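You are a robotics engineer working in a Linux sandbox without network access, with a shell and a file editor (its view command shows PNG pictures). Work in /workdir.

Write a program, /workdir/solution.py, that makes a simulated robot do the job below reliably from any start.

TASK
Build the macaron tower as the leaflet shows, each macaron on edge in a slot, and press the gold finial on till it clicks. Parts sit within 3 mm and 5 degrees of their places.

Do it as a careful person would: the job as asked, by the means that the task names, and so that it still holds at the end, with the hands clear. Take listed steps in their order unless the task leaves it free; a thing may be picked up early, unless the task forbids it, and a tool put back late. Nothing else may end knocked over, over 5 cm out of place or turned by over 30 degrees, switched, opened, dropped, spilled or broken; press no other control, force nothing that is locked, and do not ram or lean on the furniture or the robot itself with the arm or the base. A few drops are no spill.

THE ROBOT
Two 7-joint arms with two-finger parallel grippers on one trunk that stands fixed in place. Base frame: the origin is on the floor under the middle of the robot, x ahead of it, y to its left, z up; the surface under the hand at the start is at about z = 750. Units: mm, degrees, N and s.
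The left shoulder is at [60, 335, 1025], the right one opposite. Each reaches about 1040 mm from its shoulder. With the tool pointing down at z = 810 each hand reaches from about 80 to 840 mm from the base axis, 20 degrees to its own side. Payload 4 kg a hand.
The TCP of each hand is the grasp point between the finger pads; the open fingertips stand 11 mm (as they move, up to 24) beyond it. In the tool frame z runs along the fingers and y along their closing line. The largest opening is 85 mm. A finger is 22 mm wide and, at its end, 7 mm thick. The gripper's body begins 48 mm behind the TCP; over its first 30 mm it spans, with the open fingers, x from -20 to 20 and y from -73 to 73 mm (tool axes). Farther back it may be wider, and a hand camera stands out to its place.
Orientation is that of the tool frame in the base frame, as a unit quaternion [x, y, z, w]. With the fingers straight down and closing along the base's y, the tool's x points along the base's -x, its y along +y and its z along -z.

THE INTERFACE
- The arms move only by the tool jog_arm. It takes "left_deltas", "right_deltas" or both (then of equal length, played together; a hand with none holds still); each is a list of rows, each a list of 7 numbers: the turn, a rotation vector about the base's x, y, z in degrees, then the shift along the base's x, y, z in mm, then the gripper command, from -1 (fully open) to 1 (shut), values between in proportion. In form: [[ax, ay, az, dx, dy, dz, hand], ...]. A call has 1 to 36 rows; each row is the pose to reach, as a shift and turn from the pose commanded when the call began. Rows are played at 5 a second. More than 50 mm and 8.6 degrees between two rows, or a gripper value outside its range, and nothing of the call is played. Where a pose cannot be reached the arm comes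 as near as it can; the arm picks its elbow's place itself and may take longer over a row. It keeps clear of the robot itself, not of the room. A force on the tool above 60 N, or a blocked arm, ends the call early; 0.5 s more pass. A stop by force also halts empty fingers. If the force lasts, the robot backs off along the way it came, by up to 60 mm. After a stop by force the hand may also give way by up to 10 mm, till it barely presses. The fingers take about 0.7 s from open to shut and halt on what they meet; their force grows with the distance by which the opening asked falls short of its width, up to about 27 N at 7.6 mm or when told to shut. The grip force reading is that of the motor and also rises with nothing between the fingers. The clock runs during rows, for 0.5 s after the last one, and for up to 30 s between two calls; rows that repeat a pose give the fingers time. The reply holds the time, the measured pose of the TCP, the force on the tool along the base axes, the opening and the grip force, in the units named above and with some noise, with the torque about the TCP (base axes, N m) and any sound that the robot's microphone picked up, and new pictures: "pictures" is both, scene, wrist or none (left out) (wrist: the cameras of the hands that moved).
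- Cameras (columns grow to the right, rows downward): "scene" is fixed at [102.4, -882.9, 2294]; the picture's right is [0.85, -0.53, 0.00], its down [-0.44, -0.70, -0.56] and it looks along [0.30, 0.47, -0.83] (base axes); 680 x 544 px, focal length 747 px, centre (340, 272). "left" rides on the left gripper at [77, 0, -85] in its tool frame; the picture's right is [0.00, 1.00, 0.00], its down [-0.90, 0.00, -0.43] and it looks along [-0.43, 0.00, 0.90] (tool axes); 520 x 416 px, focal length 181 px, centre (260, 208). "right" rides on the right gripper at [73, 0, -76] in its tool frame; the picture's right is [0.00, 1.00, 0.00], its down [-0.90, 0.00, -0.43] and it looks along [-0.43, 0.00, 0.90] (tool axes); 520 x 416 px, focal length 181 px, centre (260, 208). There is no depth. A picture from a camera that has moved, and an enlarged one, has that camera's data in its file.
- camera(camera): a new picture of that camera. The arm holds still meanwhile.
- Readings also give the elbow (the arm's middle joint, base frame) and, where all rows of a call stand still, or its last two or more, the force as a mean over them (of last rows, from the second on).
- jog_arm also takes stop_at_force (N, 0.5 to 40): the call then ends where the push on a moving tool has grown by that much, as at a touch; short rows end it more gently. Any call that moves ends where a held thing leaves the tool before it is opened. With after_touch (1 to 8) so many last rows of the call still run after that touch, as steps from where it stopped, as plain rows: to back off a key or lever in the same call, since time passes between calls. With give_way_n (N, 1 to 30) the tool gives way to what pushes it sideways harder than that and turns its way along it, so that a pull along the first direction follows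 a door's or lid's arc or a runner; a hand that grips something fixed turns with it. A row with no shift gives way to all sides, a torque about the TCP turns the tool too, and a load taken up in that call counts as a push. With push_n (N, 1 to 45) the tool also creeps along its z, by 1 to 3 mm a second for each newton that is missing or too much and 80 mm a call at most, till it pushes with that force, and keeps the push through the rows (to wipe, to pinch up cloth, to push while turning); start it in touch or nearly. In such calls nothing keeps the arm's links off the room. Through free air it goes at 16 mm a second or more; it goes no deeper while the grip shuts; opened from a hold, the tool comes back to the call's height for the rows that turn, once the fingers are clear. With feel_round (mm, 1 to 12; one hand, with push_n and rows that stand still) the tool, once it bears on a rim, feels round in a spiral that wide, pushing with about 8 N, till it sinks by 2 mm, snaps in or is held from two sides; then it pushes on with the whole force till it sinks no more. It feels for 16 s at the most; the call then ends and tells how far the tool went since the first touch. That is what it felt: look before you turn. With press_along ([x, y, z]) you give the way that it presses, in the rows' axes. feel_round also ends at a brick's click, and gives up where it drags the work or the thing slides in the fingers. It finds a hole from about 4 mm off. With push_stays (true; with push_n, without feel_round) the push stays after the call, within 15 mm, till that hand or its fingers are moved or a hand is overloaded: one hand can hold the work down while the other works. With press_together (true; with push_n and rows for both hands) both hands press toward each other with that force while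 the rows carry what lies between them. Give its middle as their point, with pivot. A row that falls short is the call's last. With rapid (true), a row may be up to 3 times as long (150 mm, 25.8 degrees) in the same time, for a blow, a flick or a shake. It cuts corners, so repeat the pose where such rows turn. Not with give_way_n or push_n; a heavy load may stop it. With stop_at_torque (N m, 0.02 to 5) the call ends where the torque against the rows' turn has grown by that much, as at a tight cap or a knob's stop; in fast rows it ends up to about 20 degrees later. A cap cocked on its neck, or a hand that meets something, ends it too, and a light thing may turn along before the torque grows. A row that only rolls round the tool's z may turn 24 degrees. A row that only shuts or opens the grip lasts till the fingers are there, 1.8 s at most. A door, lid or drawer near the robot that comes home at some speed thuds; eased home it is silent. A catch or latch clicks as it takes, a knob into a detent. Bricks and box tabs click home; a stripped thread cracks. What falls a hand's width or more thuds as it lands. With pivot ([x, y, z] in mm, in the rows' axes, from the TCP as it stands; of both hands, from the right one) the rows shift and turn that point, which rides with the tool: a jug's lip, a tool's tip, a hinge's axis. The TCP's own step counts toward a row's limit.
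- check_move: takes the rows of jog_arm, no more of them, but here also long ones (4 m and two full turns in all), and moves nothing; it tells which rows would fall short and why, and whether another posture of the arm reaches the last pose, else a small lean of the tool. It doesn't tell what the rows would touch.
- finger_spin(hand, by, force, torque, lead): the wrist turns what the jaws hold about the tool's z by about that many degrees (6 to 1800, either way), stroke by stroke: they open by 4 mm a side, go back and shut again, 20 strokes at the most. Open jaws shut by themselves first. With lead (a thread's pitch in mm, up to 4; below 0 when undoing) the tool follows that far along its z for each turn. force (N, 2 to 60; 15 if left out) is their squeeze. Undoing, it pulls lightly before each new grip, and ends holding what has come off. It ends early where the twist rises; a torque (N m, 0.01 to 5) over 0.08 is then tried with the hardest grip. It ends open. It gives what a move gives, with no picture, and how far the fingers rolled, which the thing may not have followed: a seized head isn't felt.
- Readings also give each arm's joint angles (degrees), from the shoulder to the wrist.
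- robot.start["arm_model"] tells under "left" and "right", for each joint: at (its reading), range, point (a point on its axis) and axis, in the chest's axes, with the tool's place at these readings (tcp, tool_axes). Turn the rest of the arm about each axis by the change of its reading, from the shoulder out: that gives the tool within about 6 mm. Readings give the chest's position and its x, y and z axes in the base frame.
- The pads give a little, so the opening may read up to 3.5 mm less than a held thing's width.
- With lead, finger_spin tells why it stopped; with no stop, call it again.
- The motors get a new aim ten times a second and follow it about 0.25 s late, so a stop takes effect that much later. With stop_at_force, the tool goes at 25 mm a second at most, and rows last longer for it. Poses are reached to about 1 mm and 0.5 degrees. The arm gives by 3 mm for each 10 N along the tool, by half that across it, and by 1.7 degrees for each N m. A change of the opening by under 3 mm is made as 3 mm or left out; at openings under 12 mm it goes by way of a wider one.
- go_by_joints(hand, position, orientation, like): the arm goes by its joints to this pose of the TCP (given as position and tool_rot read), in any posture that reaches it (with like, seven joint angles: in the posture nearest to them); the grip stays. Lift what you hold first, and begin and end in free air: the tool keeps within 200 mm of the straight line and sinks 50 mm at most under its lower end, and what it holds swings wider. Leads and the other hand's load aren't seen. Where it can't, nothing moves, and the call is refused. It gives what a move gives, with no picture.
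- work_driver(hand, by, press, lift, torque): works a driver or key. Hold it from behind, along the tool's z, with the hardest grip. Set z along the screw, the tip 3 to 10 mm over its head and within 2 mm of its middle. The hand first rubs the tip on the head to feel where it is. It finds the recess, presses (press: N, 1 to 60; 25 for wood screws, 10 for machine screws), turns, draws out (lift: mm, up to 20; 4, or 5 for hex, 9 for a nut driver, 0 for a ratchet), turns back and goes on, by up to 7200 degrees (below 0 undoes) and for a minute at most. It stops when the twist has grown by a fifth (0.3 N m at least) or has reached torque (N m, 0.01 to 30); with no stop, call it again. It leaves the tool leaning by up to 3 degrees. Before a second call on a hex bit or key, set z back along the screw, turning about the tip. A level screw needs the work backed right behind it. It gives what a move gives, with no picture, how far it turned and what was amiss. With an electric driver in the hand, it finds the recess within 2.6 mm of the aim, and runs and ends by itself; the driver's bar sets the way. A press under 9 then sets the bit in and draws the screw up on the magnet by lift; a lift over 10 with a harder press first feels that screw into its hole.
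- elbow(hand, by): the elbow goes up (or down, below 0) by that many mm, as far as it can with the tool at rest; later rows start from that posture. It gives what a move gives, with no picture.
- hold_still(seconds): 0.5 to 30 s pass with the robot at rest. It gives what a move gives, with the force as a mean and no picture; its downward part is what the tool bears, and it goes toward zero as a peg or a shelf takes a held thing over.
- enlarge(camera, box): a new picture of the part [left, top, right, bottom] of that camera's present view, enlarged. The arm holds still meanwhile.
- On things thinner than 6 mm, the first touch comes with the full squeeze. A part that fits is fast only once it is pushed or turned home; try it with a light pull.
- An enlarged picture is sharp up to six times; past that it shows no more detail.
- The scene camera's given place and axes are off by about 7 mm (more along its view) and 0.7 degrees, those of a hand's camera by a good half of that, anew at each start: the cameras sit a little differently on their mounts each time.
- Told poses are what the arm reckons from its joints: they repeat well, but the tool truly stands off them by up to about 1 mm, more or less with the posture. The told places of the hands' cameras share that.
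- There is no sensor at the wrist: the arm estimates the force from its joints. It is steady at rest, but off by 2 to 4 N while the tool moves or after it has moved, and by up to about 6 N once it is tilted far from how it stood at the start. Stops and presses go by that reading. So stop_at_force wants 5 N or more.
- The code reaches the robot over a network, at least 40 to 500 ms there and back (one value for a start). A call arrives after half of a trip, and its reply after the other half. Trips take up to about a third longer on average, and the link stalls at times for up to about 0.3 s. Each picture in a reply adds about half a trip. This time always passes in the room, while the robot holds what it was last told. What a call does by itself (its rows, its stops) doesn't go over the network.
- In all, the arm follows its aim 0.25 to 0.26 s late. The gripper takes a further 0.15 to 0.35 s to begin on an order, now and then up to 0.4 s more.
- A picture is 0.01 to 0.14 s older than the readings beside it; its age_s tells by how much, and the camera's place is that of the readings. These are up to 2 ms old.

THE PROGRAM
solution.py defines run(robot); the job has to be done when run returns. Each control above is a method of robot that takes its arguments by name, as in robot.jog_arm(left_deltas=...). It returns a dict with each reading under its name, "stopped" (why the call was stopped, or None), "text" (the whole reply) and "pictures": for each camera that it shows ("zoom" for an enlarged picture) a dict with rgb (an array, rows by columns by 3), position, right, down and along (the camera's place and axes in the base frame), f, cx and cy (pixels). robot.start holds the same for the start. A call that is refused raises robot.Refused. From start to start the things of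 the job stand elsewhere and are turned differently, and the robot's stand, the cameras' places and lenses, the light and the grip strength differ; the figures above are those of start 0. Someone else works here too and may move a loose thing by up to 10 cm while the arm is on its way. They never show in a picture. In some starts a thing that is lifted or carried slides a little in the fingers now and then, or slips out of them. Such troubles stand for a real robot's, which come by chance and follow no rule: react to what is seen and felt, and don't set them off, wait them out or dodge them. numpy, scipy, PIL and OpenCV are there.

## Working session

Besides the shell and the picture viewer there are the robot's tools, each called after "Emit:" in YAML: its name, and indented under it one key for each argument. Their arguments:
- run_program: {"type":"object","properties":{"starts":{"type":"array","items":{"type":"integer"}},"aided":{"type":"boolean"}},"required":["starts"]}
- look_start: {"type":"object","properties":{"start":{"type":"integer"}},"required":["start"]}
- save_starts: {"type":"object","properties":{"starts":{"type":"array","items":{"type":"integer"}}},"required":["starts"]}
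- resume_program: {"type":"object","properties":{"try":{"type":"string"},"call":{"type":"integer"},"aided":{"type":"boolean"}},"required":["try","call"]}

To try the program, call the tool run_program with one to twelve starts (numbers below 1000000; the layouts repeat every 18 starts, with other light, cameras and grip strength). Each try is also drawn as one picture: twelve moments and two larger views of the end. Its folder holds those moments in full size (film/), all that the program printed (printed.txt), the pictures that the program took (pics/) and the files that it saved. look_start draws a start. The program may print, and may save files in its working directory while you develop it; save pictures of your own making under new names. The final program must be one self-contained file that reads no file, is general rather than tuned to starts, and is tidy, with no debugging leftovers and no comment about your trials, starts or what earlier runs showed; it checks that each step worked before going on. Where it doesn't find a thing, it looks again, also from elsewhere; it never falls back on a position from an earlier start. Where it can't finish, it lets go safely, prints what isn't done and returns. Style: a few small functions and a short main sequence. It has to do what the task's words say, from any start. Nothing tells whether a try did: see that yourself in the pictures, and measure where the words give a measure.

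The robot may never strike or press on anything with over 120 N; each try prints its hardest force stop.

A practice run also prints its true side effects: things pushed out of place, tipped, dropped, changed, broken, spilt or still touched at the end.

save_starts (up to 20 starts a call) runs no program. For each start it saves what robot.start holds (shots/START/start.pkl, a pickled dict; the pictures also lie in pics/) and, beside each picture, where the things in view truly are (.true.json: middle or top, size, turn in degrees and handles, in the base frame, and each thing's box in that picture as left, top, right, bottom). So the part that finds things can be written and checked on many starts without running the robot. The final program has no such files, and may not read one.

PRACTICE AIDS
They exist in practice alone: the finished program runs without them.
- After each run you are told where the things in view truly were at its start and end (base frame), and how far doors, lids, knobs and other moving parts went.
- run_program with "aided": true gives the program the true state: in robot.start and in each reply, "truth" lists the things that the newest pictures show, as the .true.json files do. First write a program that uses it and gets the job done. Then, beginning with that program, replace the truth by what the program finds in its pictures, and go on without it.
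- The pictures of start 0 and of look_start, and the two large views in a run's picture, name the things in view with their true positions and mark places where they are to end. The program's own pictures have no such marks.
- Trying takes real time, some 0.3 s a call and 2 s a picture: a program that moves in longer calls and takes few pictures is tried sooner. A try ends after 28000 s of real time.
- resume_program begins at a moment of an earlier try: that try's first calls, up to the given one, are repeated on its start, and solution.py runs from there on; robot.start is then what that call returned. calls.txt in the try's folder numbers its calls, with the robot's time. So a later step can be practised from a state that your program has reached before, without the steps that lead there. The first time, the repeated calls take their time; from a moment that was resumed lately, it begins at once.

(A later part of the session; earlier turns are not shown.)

Emit:
run_program:
  starts: [1,4,8,13,16,17,0,3,10,6,11,15]
  aided: true

```text
start 1: the program ran to its end; ended at 1709 s after 1468 calls; force stops 0; side effects: none; picture: runs/062_start1/film.png
truly, at the start (base frame, mm): tower base middle [510.0, -61.0, 773.0], turned -98.0 degrees; tower column middle [471.0, 127.0, 776.0], turned -66.0 degrees; large tier middle [834.0, 288.0, 768.0], turned 123.0 degrees; tower column middle [409.0, -442.0, 776.0], turned 105.0 degrees; small tier middle [745.0, -240.0, 768.0], turned 100.0 degrees; purple macaron middle [551.0, 210.0, 780.0], turned 9.0 degrees; purple macaron middle [481.0, -307.0, 780.0], turned 20.0 degrees; purple macaron middle [641.0, 107.0, 780.0], turned 9.0 degrees; purple macaron middle [531.0, -227.0, 780.0],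 turned 20.0 degrees; purple macaron middle [568.0, 95.0, 780.0], turned 9.0 degrees; teal macaron middle [550.0, -281.0, 780.0], turned 20.0 degrees; teal macaron middle [560.0, 153.0, 780.0], turned 9.0 degrees; teal macaron middle [624.0, 221.0, 780.0], turned 9.0 degrees; teal macaron middle [501.0, -361.0, 780.0], turned 20.0 degrees; white macaron middle [461.0, -252.0, 780.0], turned 20.0 degrees; white macaron middle [633.0, 164.0, 780.0], turned 9.0 degrees
truly, at the end (base frame, mm): tower base middle [510.0, -61.0, 773.0], turned -98.0 degrees; tower column middle [510.0, -60.0, 810.0], turned -82.0 degrees; large tier middle [510.0, -61.0, 842.0], turned -7.0 degrees; tower column middle [510.0, -60.0, 874.0], turned -164.0 degrees; small tier middle [510.0, -60.0, 906.0], turned 144.0 degrees; purple macaron middle [572.0, -27.0, 784.0], turned 28.0 degrees; purple macaron middle [480.0, -125.0, 784.0], turned 66.0 degrees; purple macaron middle [439.0, -51.0, 784.0], turned -8.0 degrees; purple macaron middle [560.0, -108.0, 784.0], turned -43.0 degrees; purple macaron middle [497.0, 7.0, 784.0], turned -80.0 degrees; teal macaron middle [564.0, -68.0, 848.0], turned -6.0 degrees; teal macaron middle [456.0, -54.0, 848.0], turned -8.0 degrees; teal macaron middle [517.0, -7.0, 848.0], turned -98.0 degrees; teal macaron middle [504.0, -116.0, 848.0], turned 83.0 degrees; white macaron middle [469.0, -56.0, 912.0], turned -5.0 degrees; white macaron middle [527.0, -97.0, 912.0], turned -66.0 degrees
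The tower is built.

start 4: the program ran to its end; ended at 1777 s after 1271 calls; force stops 0; side effects: none; picture: runs/062_start4/film.png
truly, at the start (base frame, mm): tower base middle [574.0, -3.0, 773.0], turned -100.0 degrees; tower column middle [739.0, 282.0, 776.0], turned -176.0 degrees; large tier middle [815.0, 93.0, 768.0], turned -79.0 degrees; tower column middle [676.0, -419.0, 776.0], turned 96.0 degrees; small tier middle [798.0, -327.0, 768.0], turned -75.0 degrees; purple macaron middle [594.0, 298.0, 780.0], turned -7.0 degrees; purple macaron middle [566.0, -221.0, 780.0], turned -2.0 degrees; purple macaron middle [653.0, 174.0, 780.0], turned -7.0 degrees; purple macaron middle [642.0, -165.0, 780.0], turned -2.0 degrees; purple macaron middle [580.0, 183.0, 780.0], turned -7.0 degrees; teal macaron middle [640.0, -223.0, 780.0], turned -2.0 degrees; teal macaron middle [587.0, 241.0, 780.0], turned -7.0 degrees; teal macaron middle [668.0, 289.0, 780.0], turned -7.0 degrees; teal macaron middle [564.0, -278.0, 780.0], turned -2.0 degrees; white macaron middle [568.0, -163.0, 780.0], turned -2.0 degrees; white macaron middle [660.0, 231.0, 780.0], turned -7.0 degrees
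truly, at the end (base frame, mm): tower base middle [574.0, -3.0, 773.0], turned -100.0 degrees; large tier middle [575.0, -3.0, 842.0], turned 169.0 degrees; small tier middle [575.0, -3.0, 906.0], turned 19.0 degrees; purple macaron middle [565.0, 67.0, 784.0], turned -82.0 degrees; purple macaron middle [541.0, -64.0, 784.0], turned 62.0 degrees; purple macaron middle [504.0, 9.0, 784.0], turned -10.0 degrees; purple macaron middle [622.0, -54.0, 784.0], turned -46.0 degrees; purple macaron middle [638.0, 27.0, 784.0], turned 27.0 degrees; teal macaron middle [629.0, -13.0, 848.0], turned -11.0 degrees; teal macaron middle [586.0, 51.0, 848.0], turned -102.0 degrees; teal macaron middle [522.0, 7.0, 848.0], turned -11.0 degrees; teal macaron middle [565.0, -56.0, 848.0], turned 79.0 degrees; white macaron middle [601.0, 29.0, 912.0], turned 49.0 degrees; white macaron middle [589.0, -41.0, 912.0], turned -71.0 degrees; white macaron middle [535.0, 6.0, 912.0], turned -11.0 degrees; tower finial middle [575.0, -3.0, 941.0], turned 56.0 degrees
The tower is built.

start 8: the program ran to its end; ended at 1580 s after 1236 calls; force stops 0; side effects: none; picture: runs/062_start8/film.png
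truly, at the start (base frame, mm): tower base middle [701.0, 37.0, 773.0], turned 82.0 degrees; tower column middle [410.0, 263.0, 776.0], turned -82.0 degrees; large tier middle [586.0, 476.0, 768.0], turned 12.0 degrees; tower column middle [592.0, -204.0, 776.0], turned -41.0 degrees; small tier middle [884.0, -275.0, 768.0], turned 98.0 degrees; purple macaron middle [536.0, 310.0, 780.0], turned 13.0 degrees; purple macaron middle [453.0, -69.0, 780.0], turned 9.0 degrees; purple macaron middle [635.0, 214.0, 780.0], turned 13.0 degrees; purple macaron middle [517.0, 0.0, 780.0], turned 9.0 degrees; purple macaron middle [563.0, 197.0, 780.0], turned 13.0 degrees; teal macaron middle [526.0, -58.0, 780.0], turned 9.0 degrees; teal macaron middle [550.0, 254.0, 780.0], turned 13.0 degrees; teal macaron middle [608.0, 327.0, 780.0], turned 13.0 degrees; teal macaron middle [462.0, -127.0, 780.0], turned 9.0 degrees; white macaron middle [444.0, -12.0, 780.0], turned 9.0 degrees; white macaron middle [622.0, 271.0, 780.0], turned 13.0 degrees
truly, at the end (base frame, mm): tower base middle [701.0, 37.0, 773.0], turned 82.0 degrees; large tier middle [702.0, 37.0, 842.0], turned -62.0 degrees; small tier middle [703.0, 38.0, 906.0], turned 178.0 degrees; purple macaron middle [640.0, 5.0, 784.0], turned 28.0 degrees; purple macaron middle [652.0, 85.0, 784.0], turned -44.0 degrees; purple macaron middle [732.0, 100.0, 784.0], turned 63.0 degrees; teal macaron middle [656.0, 12.0, 848.0], turned 28.0 degrees; teal macaron middle [677.0, 84.0, 848.0], turned -62.0 degrees; white macaron middle [736.0, 18.0, 912.0], turned -31.0 degrees; white macaron middle [704.0, 79.0, 912.0], turned 88.0 degrees; white macaron middle [668.0, 19.0, 912.0], turned 28.0 degrees;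 tower finial middle [528.0, -3.0, 781.0], turned 97.0 degrees; macaron rack middle [586.0, 262.0, 763.0], turned -77.0 degrees
Stopped: the finial is out of reach. Not done: set

start 13: the program ran to its end; ended at 1378 s after 1107 calls; force stops 0; side effects: none; picture: runs/062_start13/film.png
truly, at the start (base frame, mm): tower base middle [723.0, 44.0, 773.0], turned -94.0 degrees; tower column middle [742.0, 446.0, 776.0], turned -145.0 degrees; large tier middle [769.0, 264.0, 768.0], turned -73.0 degrees; tower column middle [456.0, -285.0, 776.0], turned -122.0 degrees; small tier middle [800.0, -151.0, 768.0], turned 173.0 degrees; purple macaron middle [498.0, 237.0, 780.0], turned -5.0 degrees; purple macaron middle [604.0, -193.0, 780.0], turned 3.0 degrees; purple macaron middle [562.0, 115.0, 780.0], turned -5.0 degrees; purple macaron middle [675.0, -132.0, 780.0], turned 3.0 degrees; purple macaron middle [489.0, 121.0, 780.0], turned -5.0 degrees; teal macaron middle [678.0, -190.0, 780.0], turned 3.0 degrees; teal macaron middle [494.0, 179.0, 780.0], turned -5.0 degrees; teal macaron middle [572.0, 230.0, 780.0], turned -5.0 degrees; teal macaron middle [607.0, -251.0, 780.0], turned 3.0 degrees; white macaron middle [601.0, -136.0, 780.0], turned 3.0 degrees; white macaron middle [567.0, 173.0, 780.0], turned -5.0 degrees
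truly, at the end (base frame, mm): tower base middle [723.0, 44.0, 773.0], turned -94.0 degrees; large tier middle [723.0, 44.0, 842.0], turned -92.0 degrees; small tier middle [800.0, -151.0, 768.0], turned 173.0 degrees; purple macaron middle [655.0, 49.0, 784.0], turned -4.0 degrees; purple macaron middle [697.0, -22.0, 784.0], turned 68.0 degrees; purple macaron middle [706.0, 111.0, 784.0], turned -76.0 degrees; purple macaron middle [776.0, 0.0, 784.0], turned -40.0 degrees; teal macaron middle [721.0, -10.0, 848.0], turned 88.0 degrees; teal macaron middle [724.0, 99.0, 848.0], turned -92.0 degrees; teal macaron middle [778.0, 42.0, 848.0], turned -2.0 degrees; teal macaron middle [668.0, 47.0, 848.0], turned -2.0 degrees; white macaron middle [601.0, -136.0, 780.0], turned 3.0 degrees; white macaron middle [567.0, 173.0, 780.0], turned -5.0 degrees; white macaron middle [681.0, -248.0, 780.0], turned 3.0 degrees; tower finial middle [887.0, -364.0, 765.0], turned 92.0 degrees; macaron rack middle [530.0, 176.0, 763.0], turned -95.0 degrees
Stopped: the column is out of sight. Not done: set

start 16: the program ran to its end; ended at 1368 s after 1127 calls; force stops 0; side effects: none; picture: runs/062_start16/film.png
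truly, at the start (base frame, mm): tower base middle [634.0, 98.0, 773.0], turned -179.0 degrees; tower column middle [549.0, 517.0, 776.0], turned -121.0 degrees; large tier middle [796.0, 486.0, 768.0], turned 113.0 degrees; tower column middle [554.0, -343.0, 776.0], turned -42.0 degrees; small tier middle [787.0, -286.0, 768.0], turned -176.0 degrees; purple macaron middle [504.0, 390.0, 780.0], turned 2.0 degrees; purple macaron middle [577.0, -154.0, 780.0], turned -12.0 degrees; purple macaron middle [583.0, 277.0, 780.0], turned 2.0 degrees; purple macaron middle [661.0, -113.0, 780.0], turned -12.0 degrees; purple macaron middle [509.0, 274.0, 780.0], turned 2.0 degrees; teal macaron middle [649.0, -169.0, 780.0], turned -12.0 degrees; teal macaron middle [507.0, 332.0, 780.0], turned 2.0 degrees; teal macaron middle [578.0, 393.0, 780.0], turned 2.0 degrees; teal macaron middle [565.0, -211.0, 780.0], turned -12.0 degrees; white macaron middle [588.0, -98.0, 780.0], turned -12.0 degrees; white macaron middle [581.0, 335.0, 780.0], turned 2.0 degrees
truly, at the end (base frame, mm): tower base middle [634.0, 98.0, 773.0], turned -179.0 degrees; large tier middle [635.0, 98.0, 842.0], turned 73.0 degrees; small tier middle [636.0, 99.0, 906.0], turned -108.0 degrees; purple macaron middle [677.0, 42.0, 784.0], turned -53.0 degrees; purple macaron middle [595.0, 42.0, 784.0], turned 55.0 degrees; purple macaron middle [568.0, 119.0, 784.0], turned -16.0 degrees; purple macaron middle [633.0, 168.0, 784.0], turned -90.0 degrees; teal macaron middle [620.0, 48.0, 848.0], turned 73.0 degrees; teal macaron middle [688.0, 82.0, 848.0], turned -18.0 degrees; teal macaron middle [585.0, 114.0, 848.0], turned -17.0 degrees; teal macaron middle [650.0, 149.0, 848.0],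 turned 73.0 degrees; white macaron middle [644.0, 58.0, 912.0], turned -78.0 degrees; white macaron middle [599.0, 111.0, 912.0], turned -18.0 degrees; white macaron middle [665.0, 124.0, 912.0], turned 42.0 degrees; tower finial middle [624.0, -118.0, 775.0], turned 2.0 degrees; macaron rack middle [544.0, 335.0, 763.0], turned -88.0 degrees
Stopped: the finial is out of reach. Not done: set

start 17: the program ran to its end; ended at 1237 s after 991 calls; force stops 0; side effects: none; picture: runs/062_start17/film.png
truly, at the start (base frame, mm): tower base middle [620.0, -69.0, 773.0], turned -97.0 degrees; tower column middle [611.0, 333.0, 776.0], turned -94.0 degrees; large tier middle [747.0, 226.0, 768.0], turned -92.0 degrees; tower column middle [515.0, -443.0, 776.0], turned 3.0 degrees; small tier middle [777.0, -396.0, 768.0], turned -124.0 degrees; purple macaron middle [470.0, 195.0, 780.0], turned 28.0 degrees; purple macaron middle [487.0, -299.0, 780.0], turned -1.0 degrees; purple macaron middle [590.0, 127.0, 780.0], turned 28.0 degrees; purple macaron middle [561.0, -242.0, 780.0], turned -1.0 degrees; purple macaron middle [524.0, 93.0, 780.0], turned 28.0 degrees; teal macaron middle [561.0, -300.0, 780.0], turned -1.0 degrees; teal macaron middle [497.0, 144.0, 780.0], turned 28.0 degrees; teal macaron middle [535.0, 230.0, 780.0], turned 28.0 degrees; teal macaron middle [486.0, -357.0, 780.0], turned -1.0 degrees; white macaron middle [487.0, -241.0, 780.0], turned -1.0 degrees; white macaron middle [562.0, 179.0, 780.0], turned 28.0 degrees
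truly, at the end (base frame, mm): tower base middle [620.0, -69.0, 773.0], turned -97.0 degrees; large tier middle [620.0, -70.0, 842.0], turned -96.0 degrees; tower column middle [579.0, -185.0, 763.0], turned 6.0 degrees; small tier middle [777.0, -396.0, 768.0], turned -124.0 degrees; purple macaron middle [606.0, -2.0, 784.0], turned -79.0 degrees; purple macaron middle [551.0, -61.0, 784.0], turned -7.0 degrees; purple macaron middle [590.0, -133.0, 784.0], turned 65.0 degrees; teal macaron middle [675.0, -75.0, 848.0], turned -6.0 degrees; teal macaron middle [626.0, -17.0, 848.0], turned -96.0 degrees; teal macaron middle [568.0, -65.0, 848.0], turned -6.0 degrees; teal macaron middle [615.0, -124.0, 848.0], turned 85.0 degrees; white macaron middle [487.0, -241.0, 780.0], turned -1.0 degrees; white macaron middle [562.0, 179.0, 780.0], turned 28.0 degrees; white macaron middle [560.0, -358.0, 780.0], turned -1.0 degrees; tower finial middle [686.0, -234.0, 765.0], turned -91.0 degrees; macaron rack middle [524.0, -300.0, 763.0], turned -91.0 degrees
Stopped: the column is out of reach. Not done: set

start 0: the program ran to its end; ended at 1483 s after 942 calls; force stops 0; side effects: none; picture: runs/062_start0/film.png
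truly, at the start (base frame, mm): tower base middle [640.0, -13.0, 773.0], turned -80.0 degrees; tower column middle [435.0, 233.0, 776.0], turned -134.0 degrees; large tier middle [768.0, 252.0, 768.0], turned -90.0 degrees; tower column middle [521.0, -397.0, 776.0], turned -154.0 degrees; small tier middle [753.0, -338.0, 768.0], turned -76.0 degrees; purple macaron middle [559.0, 274.0, 780.0], turned 3.0 degrees; purple macaron middle [483.0, -258.0, 780.0], turned 11.0 degrees; purple macaron middle [639.0, 162.0, 780.0], turned 3.0 degrees; purple macaron middle [545.0, -187.0, 780.0], turned 11.0 degrees; purple macaron middle [565.0, 158.0, 780.0], turned 3.0 degrees; teal macaron middle [556.0, -244.0, 780.0], turned 11.0 degrees; teal macaron middle [562.0, 216.0, 780.0], turned 3.0 degrees; teal macaron middle [633.0, 278.0, 780.0], turned 3.0 degrees; teal macaron middle [494.0, -315.0, 780.0], turned 11.0 degrees; white macaron middle [473.0, -201.0, 780.0], turned 11.0 degrees; white macaron middle [636.0, 220.0, 780.0], turned 3.0 degrees
truly, at the end (base frame, mm): tower base middle [640.0, -13.0, 773.0], turned -80.0 degrees; large tier middle [640.0, -13.0, 842.0], turned -81.0 degrees; small tier middle [641.0, -13.0, 906.0], turned -82.0 degrees; purple macaron middle [571.0, -24.0, 784.0], turned 9.0 degrees; purple macaron middle [629.0, -83.0, 784.0], turned 81.0 degrees; purple macaron middle [701.0, -44.0, 784.0], turned -26.0 degrees; teal macaron middle [588.0, -21.0, 848.0], turned 9.0 degrees; teal macaron middle [649.0, -65.0, 848.0], turned 99.0 degrees; white macaron middle [655.0, 23.0, 912.0], turned 68.0 degrees; white macaron middle [666.0, -43.0, 912.0], turned -52.0 degrees; white macaron middle [603.0, -20.0, 912.0], turned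 9.0 degrees; tower finial middle [461.0, -291.0, 777.0], turned -60.0 degrees; macaron rack middle [520.0, -252.0, 763.0], turned -80.0 degrees; macaron rack middle [599.0, 218.0, 763.0], turned -87.0 degrees
Stopped: the finial is out of reach. Not done: set

start 3: the program ran to its end; ended at 1208 s after 942 calls; force stops 0; side effects: none; picture: runs/062_start3/film.png
truly, at the start (base frame, mm): tower base middle [625.0, -61.0, 773.0], turned 93.0 degrees; tower column middle [508.0, 101.0, 776.0], turned 44.0 degrees; large tier middle [876.0, 292.0, 768.0], turned -11.0 degrees; tower column middle [502.0, -448.0, 776.0], turned -142.0 degrees; small tier middle [684.0, -271.0, 768.0], turned 75.0 degrees; purple macaron middle [598.0, 213.0, 780.0], turned -3.0 degrees; purple macaron middle [456.0, -290.0, 780.0], turned 4.0 degrees; purple macaron middle [667.0, 93.0, 780.0], turned -3.0 degrees; purple macaron middle [526.0, -227.0, 780.0], turned 4.0 degrees; purple macaron middle [593.0, 97.0, 780.0], turned -3.0 degrees; teal macaron middle [530.0, -285.0, 780.0], turned 4.0 degrees; teal macaron middle [595.0, 155.0, 780.0], turned -3.0 degrees; teal macaron middle [672.0, 209.0, 780.0], turned -3.0 degrees; teal macaron middle [461.0, -348.0, 780.0], turned 4.0 degrees; white macaron middle [452.0, -232.0, 780.0], turned 4.0 degrees; white macaron middle [669.0, 151.0, 780.0], turned -3.0 degrees
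truly, at the end (base frame, mm): tower base middle [625.0, -61.0, 773.0], turned 93.0 degrees; large tier middle [624.0, -61.0, 842.0], turned -122.0 degrees; tower column middle [495.0, -333.0, 773.0], turned -175.0 degrees; small tier middle [684.0, -271.0, 768.0], turned 75.0 degrees; purple macaron middle [649.0, -125.0, 784.0], turned -68.0 degrees; purple macaron middle [571.0, -105.0, 784.0], turned 39.0 degrees; purple macaron middle [565.0, -24.0, 784.0], turned -32.0 degrees; purple macaron middle [693.0, -56.0, 784.0], turned 3.0 degrees; teal macaron middle [595.0, -106.0, 848.0], turned 58.0 degrees; teal macaron middle [579.0, -34.0, 848.0], turned -32.0 degrees; teal macaron middle [669.0, -90.0, 848.0], turned -32.0 degrees; teal macaron middle [652.0, -17.0, 848.0], turned 58.0 degrees; white macaron middle [452.0, -232.0, 780.0], turned 4.0 degrees; white macaron middle [669.0, 151.0, 780.0], turned -3.0 degrees; white macaron middle [536.0, -342.0, 780.0], turned 3.0 degrees; tower finial middle [593.0, -481.0, 765.0], turned -7.0 degrees
Stopped: the column is out of sight. Not done: set

start 10: the program ran to its end; ended at 791 s after 836 calls; force stops 0; side effects: none; picture: runs/062_start10/film.png
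truly, at the start (base frame, mm): tower base middle [722.0, 45.0, 773.0], turned -94.0 degrees; tower column middle [639.0, 414.0, 776.0], turned 11.0 degrees; large tier middle [834.0, 386.0, 768.0], turned -86.0 degrees; tower column middle [592.0, -365.0, 776.0], turned -100.0 degrees; small tier middle [850.0, -330.0, 768.0], turned -143.0 degrees; purple macaron middle [554.0, 308.0, 780.0], turned 15.0 degrees; purple macaron middle [554.0, -213.0, 780.0], turned -3.0 degrees; purple macaron middle [655.0, 215.0, 780.0], turned 15.0 degrees; purple macaron middle [630.0, -159.0, 780.0], turned -3.0 degrees; purple macaron middle [584.0, 196.0, 780.0], turned 15.0 degrees; teal macaron middle [628.0, -217.0, 780.0], turned -3.0 degrees; teal macaron middle [569.0, 252.0, 780.0], turned 15.0 degrees; teal macaron middle [625.0, 327.0, 780.0], turned 15.0 degrees; teal macaron middle [551.0, -271.0, 780.0], turned -3.0 degrees; white macaron middle [556.0, -155.0, 780.0], turned -3.0 degrees; white macaron middle [640.0, 271.0, 780.0], turned 15.0 degrees
truly, at the end (base frame, mm): tower base middle [722.0, 45.0, 773.0], turned -94.0 degrees; tower column middle [738.0, 74.0, 777.0], turned 24.0 degrees; large tier middle [834.0, 386.0, 768.0], turned -86.0 degrees; tower column middle [592.0, -365.0, 776.0], turned -100.0 degrees; small tier middle [850.0, -330.0, 768.0], turned -143.0 degrees; purple macaron middle [653.0, 50.0, 784.0], turned -4.0 degrees; purple macaron middle [696.0, -21.0, 784.0], turned 68.0 degrees; purple macaron middle [775.0, 2.0, 784.0], turned -40.0 degrees; purple macaron middle [782.0, 83.0, 784.0], turned 33.0 degrees; purple macaron middle [705.0, 114.0, 784.0], turned -75.0 degrees; teal macaron middle [628.0, -217.0, 780.0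], turned -3.0 degrees; teal macaron middle [569.0, 252.0, 780.0], turned 15.0 degrees; teal macaron middle [625.0, 327.0, 780.0], turned 15.0 degrees; teal macaron middle [551.0, -271.0, 780.0], turned -3.0 degrees; white macaron middle [556.0, -155.0, 780.0], turned -3.0 degrees; white macaron middle [640.0, 271.0, 780.0], turned 15.0 degrees
Stopped: the column is out of reach. Not done: set

start 6: the program ran to its end; ended at 1760 s after 1347 calls; force stops 0; side effects: none; picture: runs/062_start6/film.png
truly, at the start (base frame, mm): tower base middle [654.0, 44.0, 773.0], turned -91.0 degrees; tower column middle [480.0, 49.0, 776.0], turned -98.0 degrees; large tier middle [778.0, 384.0, 768.0], turned 99.0 degrees; tower column middle [386.0, -331.0, 776.0], turned -59.0 degrees; small tier middle [740.0, -155.0, 768.0], turned -94.0 degrees; purple macaron middle [480.0, 328.0, 780.0], turned -18.0 degrees; purple macaron middle [499.0, -172.0, 780.0], turned -4.0 degrees; purple macaron middle [514.0, 195.0, 780.0], turned -18.0 degrees; purple macaron middle [577.0, -119.0, 780.0], turned -4.0 degrees; purple macaron middle [444.0, 218.0, 780.0], turned -18.0 degrees; teal macaron middle [573.0, -177.0, 780.0], turned -4.0 degrees; teal macaron middle [462.0, 273.0, 780.0], turned -18.0 degrees; teal macaron middle [550.0, 305.0, 780.0], turned -18.0 degrees; teal macaron middle [495.0, -230.0, 780.0], turned -4.0 degrees; white macaron middle [503.0, -114.0, 780.0], turned -4.0 degrees; white macaron middle [532.0, 250.0, 780.0], turned -18.0 degrees
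truly, at the end (base frame, mm): tower base middle [654.0, 44.0, 773.0], turned -91.0 degrees; large tier middle [654.0, 44.0, 842.0], turned 90.0 degrees; tower column middle [654.0, 45.0, 874.0], turned 121.0 degrees; small tier middle [655.0, 44.0, 906.0], turned -91.0 degrees; purple macaron middle [708.0, 2.0, 784.0], turned -37.0 degrees; purple macaron middle [632.0, -21.0, 784.0], turned 71.0 degrees; purple macaron middle [585.0, 46.0, 784.0], turned -1.0 degrees; teal macaron middle [601.0, 45.0, 848.0], turned 0.0 degrees; teal macaron middle [707.0, 45.0, 848.0], turned 0.0 degrees; teal macaron middle [653.0, -10.0, 848.0], turned 90.0 degrees; white macaron middle [675.0, 79.0, 912.0], turned 60.0 degrees; white macaron middle [674.0, 8.0, 912.0], turned -61.0 degrees; white macaron middle [616.0, 45.0, 912.0], turned -2.0 degrees; tower finial middle [655.0, 44.0, 941.0], turned 156.0 degrees; macaron rack middle [497.0, 262.0, 763.0], turned -108.0 degrees; macaron rack middle [536.0, -174.0, 763.0], turned -94.0 degrees
The tower is built.

start 11: the program ran to its end; ended at 1199 s after 1131 calls; force stops 0; side effects: none; picture: runs/062_start11/film.png
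truly, at the start (base frame, mm): tower base middle [696.0, 36.0, 773.0], turned -92.0 degrees; tower column middle [815.0, 423.0, 776.0], turned -82.0 degrees; large tier middle [857.0, 292.0, 768.0], turned -89.0 degrees; tower column middle [666.0, -437.0, 776.0], turned 85.0 degrees; small tier middle [867.0, -319.0, 768.0], turned 2.0 degrees; purple macaron middle [644.0, 343.0, 780.0], turned -10.0 degrees; purple macaron middle [653.0, -180.0, 780.0], turned 0.0 degrees; purple macaron middle [697.0, 216.0, 780.0], turned -10.0 degrees; purple macaron middle [727.0, -122.0, 780.0], turned 0.0 degrees; purple macaron middle [624.0, 229.0, 780.0], turned -10.0 degrees; teal macaron middle [727.0, -180.0, 780.0], turned 0.0 degrees; teal macaron middle [634.0, 286.0, 780.0], turned -10.0 degrees; teal macaron middle [717.0, 331.0, 780.0], turned -10.0 degrees; teal macaron middle [653.0, -238.0, 780.0], turned 0.0 degrees; white macaron middle [653.0, -122.0, 780.0], turned 0.0 degrees; white macaron middle [707.0, 273.0, 780.0], turned -10.0 degrees
truly, at the end (base frame, mm): tower base middle [696.0, 36.0, 773.0], turned -92.0 degrees; tower column middle [764.0, 334.0, 763.0], turned -34.0 degrees; large tier middle [696.0, 37.0, 842.0], turned -92.0 degrees; small tier middle [867.0, -319.0, 768.0], turned 2.0 degrees; purple macaron middle [677.0, 102.0, 784.0], turned -74.0 degrees; purple macaron middle [671.0, -28.0, 784.0], turned 70.0 degrees; purple macaron middle [749.0, -7.0, 784.0], turned -38.0 degrees; purple macaron middle [753.0, 74.0, 784.0], turned 34.0 degrees; purple macaron middle [627.0, 38.0, 784.0], turned -2.0 degrees; teal macaron middle [693.0, -19.0, 848.0], turned 88.0 degrees; teal macaron middle [750.0, 34.0, 848.0], turned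 -2.0 degrees; teal macaron middle [699.0, 92.0, 848.0], turned -92.0 degrees; teal macaron middle [643.0, 38.0, 848.0], turned -2.0 degrees; white macaron middle [653.0, -122.0, 780.0], turned 0.0 degrees; white macaron middle [707.0, 273.0, 780.0], turned -10.0 degrees; white macaron middle [727.0, -238.0, 780.0], turned 0.0 degrees
Stopped: the column is out of reach. Not done: set

start 15: the program ran to its end; ended at 1125 s after 1083 calls; force stops 0; side effects: none; picture: runs/062_start15/film.png
truly, at the start (base frame, mm): tower base middle [604.0, -4.0, 773.0], turned -89.0 degrees; tower column middle [627.0, 381.0, 776.0], turned 87.0 degrees; large tier middle [779.0, 303.0, 768.0], turned -4.0 degrees; tower column middle [679.0, -404.0, 776.0], turned 68.0 degrees; small tier middle [823.0, -389.0, 768.0], turned -87.0 degrees; purple macaron middle [518.0, 301.0, 780.0], turned -11.0 degrees; purple macaron middle [495.0, -233.0, 780.0], turned -4.0 degrees; purple macaron middle [569.0, 173.0, 780.0], turned -11.0 degrees; purple macaron middle [573.0, -181.0, 780.0], turned -4.0 degrees; purple macaron middle [497.0, 187.0, 780.0], turned -11.0 degrees; teal macaron middle [569.0, -239.0, 780.0], turned -4.0 degrees; teal macaron middle [507.0, 244.0, 780.0], turned -11.0 degrees; teal macaron middle [591.0, 287.0, 780.0], turned -11.0 degrees; teal macaron middle [491.0, -291.0, 780.0], turned -4.0 degrees; white macaron middle [499.0, -175.0, 780.0], turned -4.0 degrees; white macaron middle [580.0, 230.0, 780.0], turned -11.0 degrees
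truly, at the end (base frame, mm): tower base middle [604.0, -4.0, 773.0], turned -89.0 degrees; tower column middle [639.0, 238.0, 763.0], turned 84.0 degrees; large tier middle [604.0, -4.0, 842.0], turned -90.0 degrees; tower column middle [604.0, -4.0, 811.0], turned -23.0 degrees; small tier middle [823.0, -389.0, 768.0], turned -87.0 degrees; purple macaron middle [533.0, -5.0, 784.0], turned 1.0 degrees; purple macaron middle [661.0, 39.0, 784.0], turned 37.0 degrees; purple macaron middle [582.0, 62.0, 784.0], turned -72.0 degrees; purple macaron middle [583.0, -71.0, 784.0], turned 72.0 degrees; purple macaron middle [662.0, -46.0, 784.0], turned -35.0 degrees; teal macaron middle [660.0, -3.0, 848.0], turned 0.0 degrees; teal macaron middle [550.0, -5.0, 848.0], turned 1.0 degrees; teal macaron middle [605.0, 49.0, 848.0], turned -90.0 degrees; teal macaron middle [604.0, -56.0, 848.0], turned 90.0 degrees; white macaron middle [499.0, -175.0, 780.0], turned -4.0 degrees; white macaron middle [579.0, 230.0, 780.0], turned -12.0 degrees
Stopped: the column is out of reach. Not done: set
```

```bash
cd /workdir; wc -l src/*; cat dev/build.sh; cat dev/drop2.py; cat dev/hooks.py; ls runs | tail -30
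```

```text
   84 src/a_geometry.py
   93 src/b_parts.py
  217 src/c_seeing.py
  190 src/d_arm.py
  150 src/e_plan.py
  508 src/f_job.py
 1242 total
#!/bin/bash
cd /workdir; cat src/[a-z]_*.py > solution.py
if [ "$1" != final ]; then cat dev/hooks.py $@ >> solution.py; fi
python3 -c "import ast;ast.parse(open('solution.py').read())" && wc -l solution.py

# ======== induced drops (practice only) ========
_D={'rng':None,'n':{}}
_jog=Arm.jog
def _jog2(self,pose,step=30,**o):
    if _D['rng'] is None: _D['rng']=np.random.default_rng(int(abs(self.robot.start['left_position'][0]*10)+self.robot.start['pictures']['scene']['rgb'].sum()%1000))
    way=offset(self.pose,pose); far=np.linalg.norm(way[:3])
    if self.held and _sys._getframe(1).f_code.co_name=='go' and self.held.kind not in MACARONS and far>40:
        k=self.held.kind.name; most={'finial':4,'column':4}.get(k,1)
        if _D['n'].get(k,0)<most and _D['rng'].random()<min(.6,far/(900 if self.held.kind.slots else 400)):
            _D['n'][k]=_D['n'].get(k,0)+1
            count=int(min(34,1+max(far/step,np.linalg.norm(way[3:])/6))); at=int(_D['rng'].integers(0,max(count-2,1)))
            rows=[[*(way[3:]*s),*(way[:3]*s),1-2*(self.opening if i<at else self.gap+8)/85] for i,s in enumerate(np.r_[np.arange(1,count+1)/count,1,1,1].clip(0,min(1,(at+4)/count)))][:min(36,at+6)]
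            self.read(self.robot.jog_arm(**{f"{self.side}_deltas":rows})); _log('DROP',k,self.pose[:3,3])
            self.stay(3)
    return _jog(self,pose,step,**o)
Arm.jog=_jog2


# ======== practice hooks ========
import sys as _sys, time as _time, pickle as _pickle, traceback as _tb, os as _os
np.set_printoptions(suppress=True,precision=1,linewidth=220)
_S={'n':0,'t':0,'truth':[],'robot':None,'fits':[],'pic':None}
def _log(*a):
    with open('log.txt','a') as f: print(f"{_S['t']:.0f}s #{_S['n']}",*a,file=f)
def _true(kind,p):
    T=[t for t in _S['truth'] if kind.name in t['name']]
    return min(T,key=lambda t:np.linalg.norm(np.array(t['centre'])-p)) if T else None
def _mid(kind,pose):
    z={'base':9.4,'large tier':14.4,'small tier':14.4,'column':26.5,'finial':29}.get(kind.name,0); return apply(pose,z*Z)
def _cmp(kind,pose):
    p=_mid(kind,pose); t=_true(kind,p); ax=pose[:3,2]
    s=f"{kind.name} {p} tilt {np.degrees(np.arccos(min(1,ax[2]))):.1f} az {np.degrees(np.arctan2(ax[1],ax[0])):.0f}"+(f" yaw {np.degrees(np.arctan2(pose[1,0],pose[0,0])):.1f}" if kind.slots else '')
    if t:
        s+=f" | err {p-t['centre']} tyaw {t['yaw']} ttilt {t['tilt']}"
        if kind.slots: m=360/len(kind.slots); s+=f" dyaw {(np.degrees(np.arctan2(pose[1,0],pose[0,0]))-t['yaw']+90+m/2)%m-m/2:.1f}"
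    return s
class _Robot:
    def __init__(s,r): s._r=r; s.start=r.start; s.Refused=r.Refused
    def __getattr__(s,name):
        def call(**k):
            _S['n']+=1
            try: r=getattr(s._r,name)(**k)
            except s.Refused as e: _log('REFUSED',name,e,{a:np.round(b) for a,b in k.items() if a in('position','like')}); raise
            _S['t']=r.get('t',_S['t'])
            if name in('camera','enlarge'):
                if name=='camera': _S['truth']=list(r.get('truth',[]))
                else: _S['truth']=_S['truth']+list(r.get('truth',[]))
            else:
                side=k.get('hand') or ('left' if 'left_deltas' in k else 'right')
                if name=='hold_still': return r
                extra={a:v for a,v in r.items() if not a.startswith(('left','right','chest')) and a not in('t','text','truth','pictures','stopped')}
                _log('   ',name[:3],side[0],np.array(r[side+'_position']),'F',r[side+'_wrist_force'],'gap',r[side+'_finger_gap'],r[side+'_grip_force'],'q',np.round(r[side+'_joint angles']).astype(int),'elb',int(r[side+'_elbow'][1]),k.get('stop_at_force',''),r['stopped'] or '',extra or '',[l for l in r['text'].split('\n') if any(w in l for w in('click','thud','sound','crack'))] or '')
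            return r
        return call
_view=Arm.view
def _view2(self,picture,masked=True):
    v=_view(self,picture,masked); v.src=dict(picture={k:x for k,x in picture.items() if k!='rgb'},eye=self.eye,grey=self.grey,tool=self.pose,gap=self.gap,side=self.side,n=_S['n'],held=self.held and (self.held.kind.name,self.held.pose),masked=masked); return v
Arm.view=_view2
_look=Arm.look
def _look2(self):
    v=_look(self); _S['fits'].append(dict(who='wide',caller=_sys._getframe(1).f_code.co_name,truth=list(_S['truth']),**v.src)); return v
Arm.look=_look2
_fit=fit
def fit(view,kind,pose,spreads,axes=np.eye(4)):
    out=_fit(view,kind,pose,spreads,axes); who=_sys._getframe(1).f_code.co_name
    if who not in('best_fit','<listcomp>'):
        d=offset(inverse(axes)@pose@shift(kind.grip*Z),inverse(axes)@out[0]@shift(kind.grip*Z))
        _log('FIT',who,f'{out[1]:.2f}',len(match(view,kind,out[0],2)[0]),'d',d,_cmp(kind,out[0]))
        _S['fits'].append(dict(who=who,kind=kind.name,guess=pose,pose=out[0],share=out[1],spreads=spreads,axes=axes,true=_true(kind,_mid(kind,out[0])),**view.src))
    return out
_best_fit=best_fit
def best_fit(view,guesses,spreads):
    part,share=_best_fit(view,guesses,spreads); _log('SEAT' if _sys._getframe(1).f_code.co_name=='check_seat' else 'SEE',f'{share:.2f}',len(match(view,part.kind,part.pose,2)[0]),_cmp(part.kind,part.pose))
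    _S['fits'].append(dict(who='see',kind=part.kind.name,guess=guesses[0].pose,pose=part.pose,share=share,spreads=spreads,axes=np.eye(4),true=_true(part.kind,_mid(part.kind,part.pose)),**view.src)); return part,share
def _wrap(name,show):
    f=globals()[name]
    def g(*a,**k):
        t=_time.process_time(); r=f(*a,**k); _log(name.upper(),show(r,*a),f'cpu {_time.process_time()-t:.1f}'); return r
    globals()[name]=g
def _tool(T): return f"lean {np.degrees(np.arccos(min(1,-T[2,2]))):.0f} camz {T[2,0]:.2f} head {np.degrees(np.arctan2(T[1,0],T[0,0])):.0f}"
_wrap('choose',lambda p,job,kind,seats:f"{kind.name} {p.arm.side} cost {p.cost:.2f} seat {p.seat} at {p.part.grip_point()} {_tool(p.part.pose@p.grasp)} width {p.width} depth {finger_tip(p.width)-(inverse(p.grasp)@np.r_[0,0,kind.grip,1])[2]:.1f}")
_wrap('plan_delivery',lambda i,arm,goals,relief:None if i is None else _tool(goals[i]@inverse(arm.held.pose)))
_wrap('plan_carry',lambda r,arm,pose,relief,c:f"{arm.held.kind.name[:6]} from {arm.pose[2,3]:.0f} "+f"{arm.pose[:2,3]} in {(r[0]-arm.pose)[:2,3]} "+(f"low {r[1][2,3]:.0f} {r[2][2,3]:.0f} stops {len(r)-1} turn {np.linalg.norm(offset(r[1],r[2])[3:]):.0f}" if len(r)>1 else 'HIGH')+f' safe {c:.0f}')
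_wrap('calibrate',lambda b,job,arm:f"{offset(np.eye(4),arm.eye)} {_cmp(BASE,b.pose)}")
_wrap('survey',lambda r,job:f"missing {[k.name for k in set(LEAFLET) if job.missing(k)]}")
_wrap('lower',lambda r,arm,tool,*a:f"short {r:.1f} off {offset(tool,arm.pose)}")
_solve=solve
def solve(errors,guess,spreads,tol):
    r=_solve(errors,guess,spreads,tol)
    if len(guess)==9 and tol==1: e=abs(errors(r)); _log('CALFIT',np.mean(e<1.5).round(2),np.mean(e<.5).round(2),len(e))
    return r
_init=Trouble.__init__
def _tinit(self,*a): _log('TROUBLE',*a); _init(self,*a)
Trouble.__init__=_tinit
_run=run
def run(robot):
    r=_Robot(robot)
    try: _run(r)
    except Exception: _log(_tb.format_exc()); _b.print('CRASH',_tb.format_exc()[-120:])
    finally: _pickle.dump(_S['fits'],open('fits.pkl','wb'))
import builtins as _b
def print(*a,**k):
    if 'file' in k: return _b.print(*a,**k)
    _log('PRINT',*a)
    if not str(a[0]).startswith('Trying'): _b.print(str(a[0])[:50])
_ms=Arm.mean_squeeze
def _ms2(self):
    r=_ms(self); _log('MEAN',round(r,2),_sys._getframe(1).f_code.co_name); return r
Arm.mean_squeeze=_ms2
056_start730
056_start731
057_start730
058_start732
058_start733
058_start734
058_start735
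058_start736
058_start737
058_start738
058_start739
058_start740
058_start741
058_start742
058_start743
059_start738
060_start16
061_start16
062_start0
062_start1
062_start10
062_start11
062_start13
062_start15
062_start16
062_start17
062_start3
062_start4
062_start6
062_start8
```

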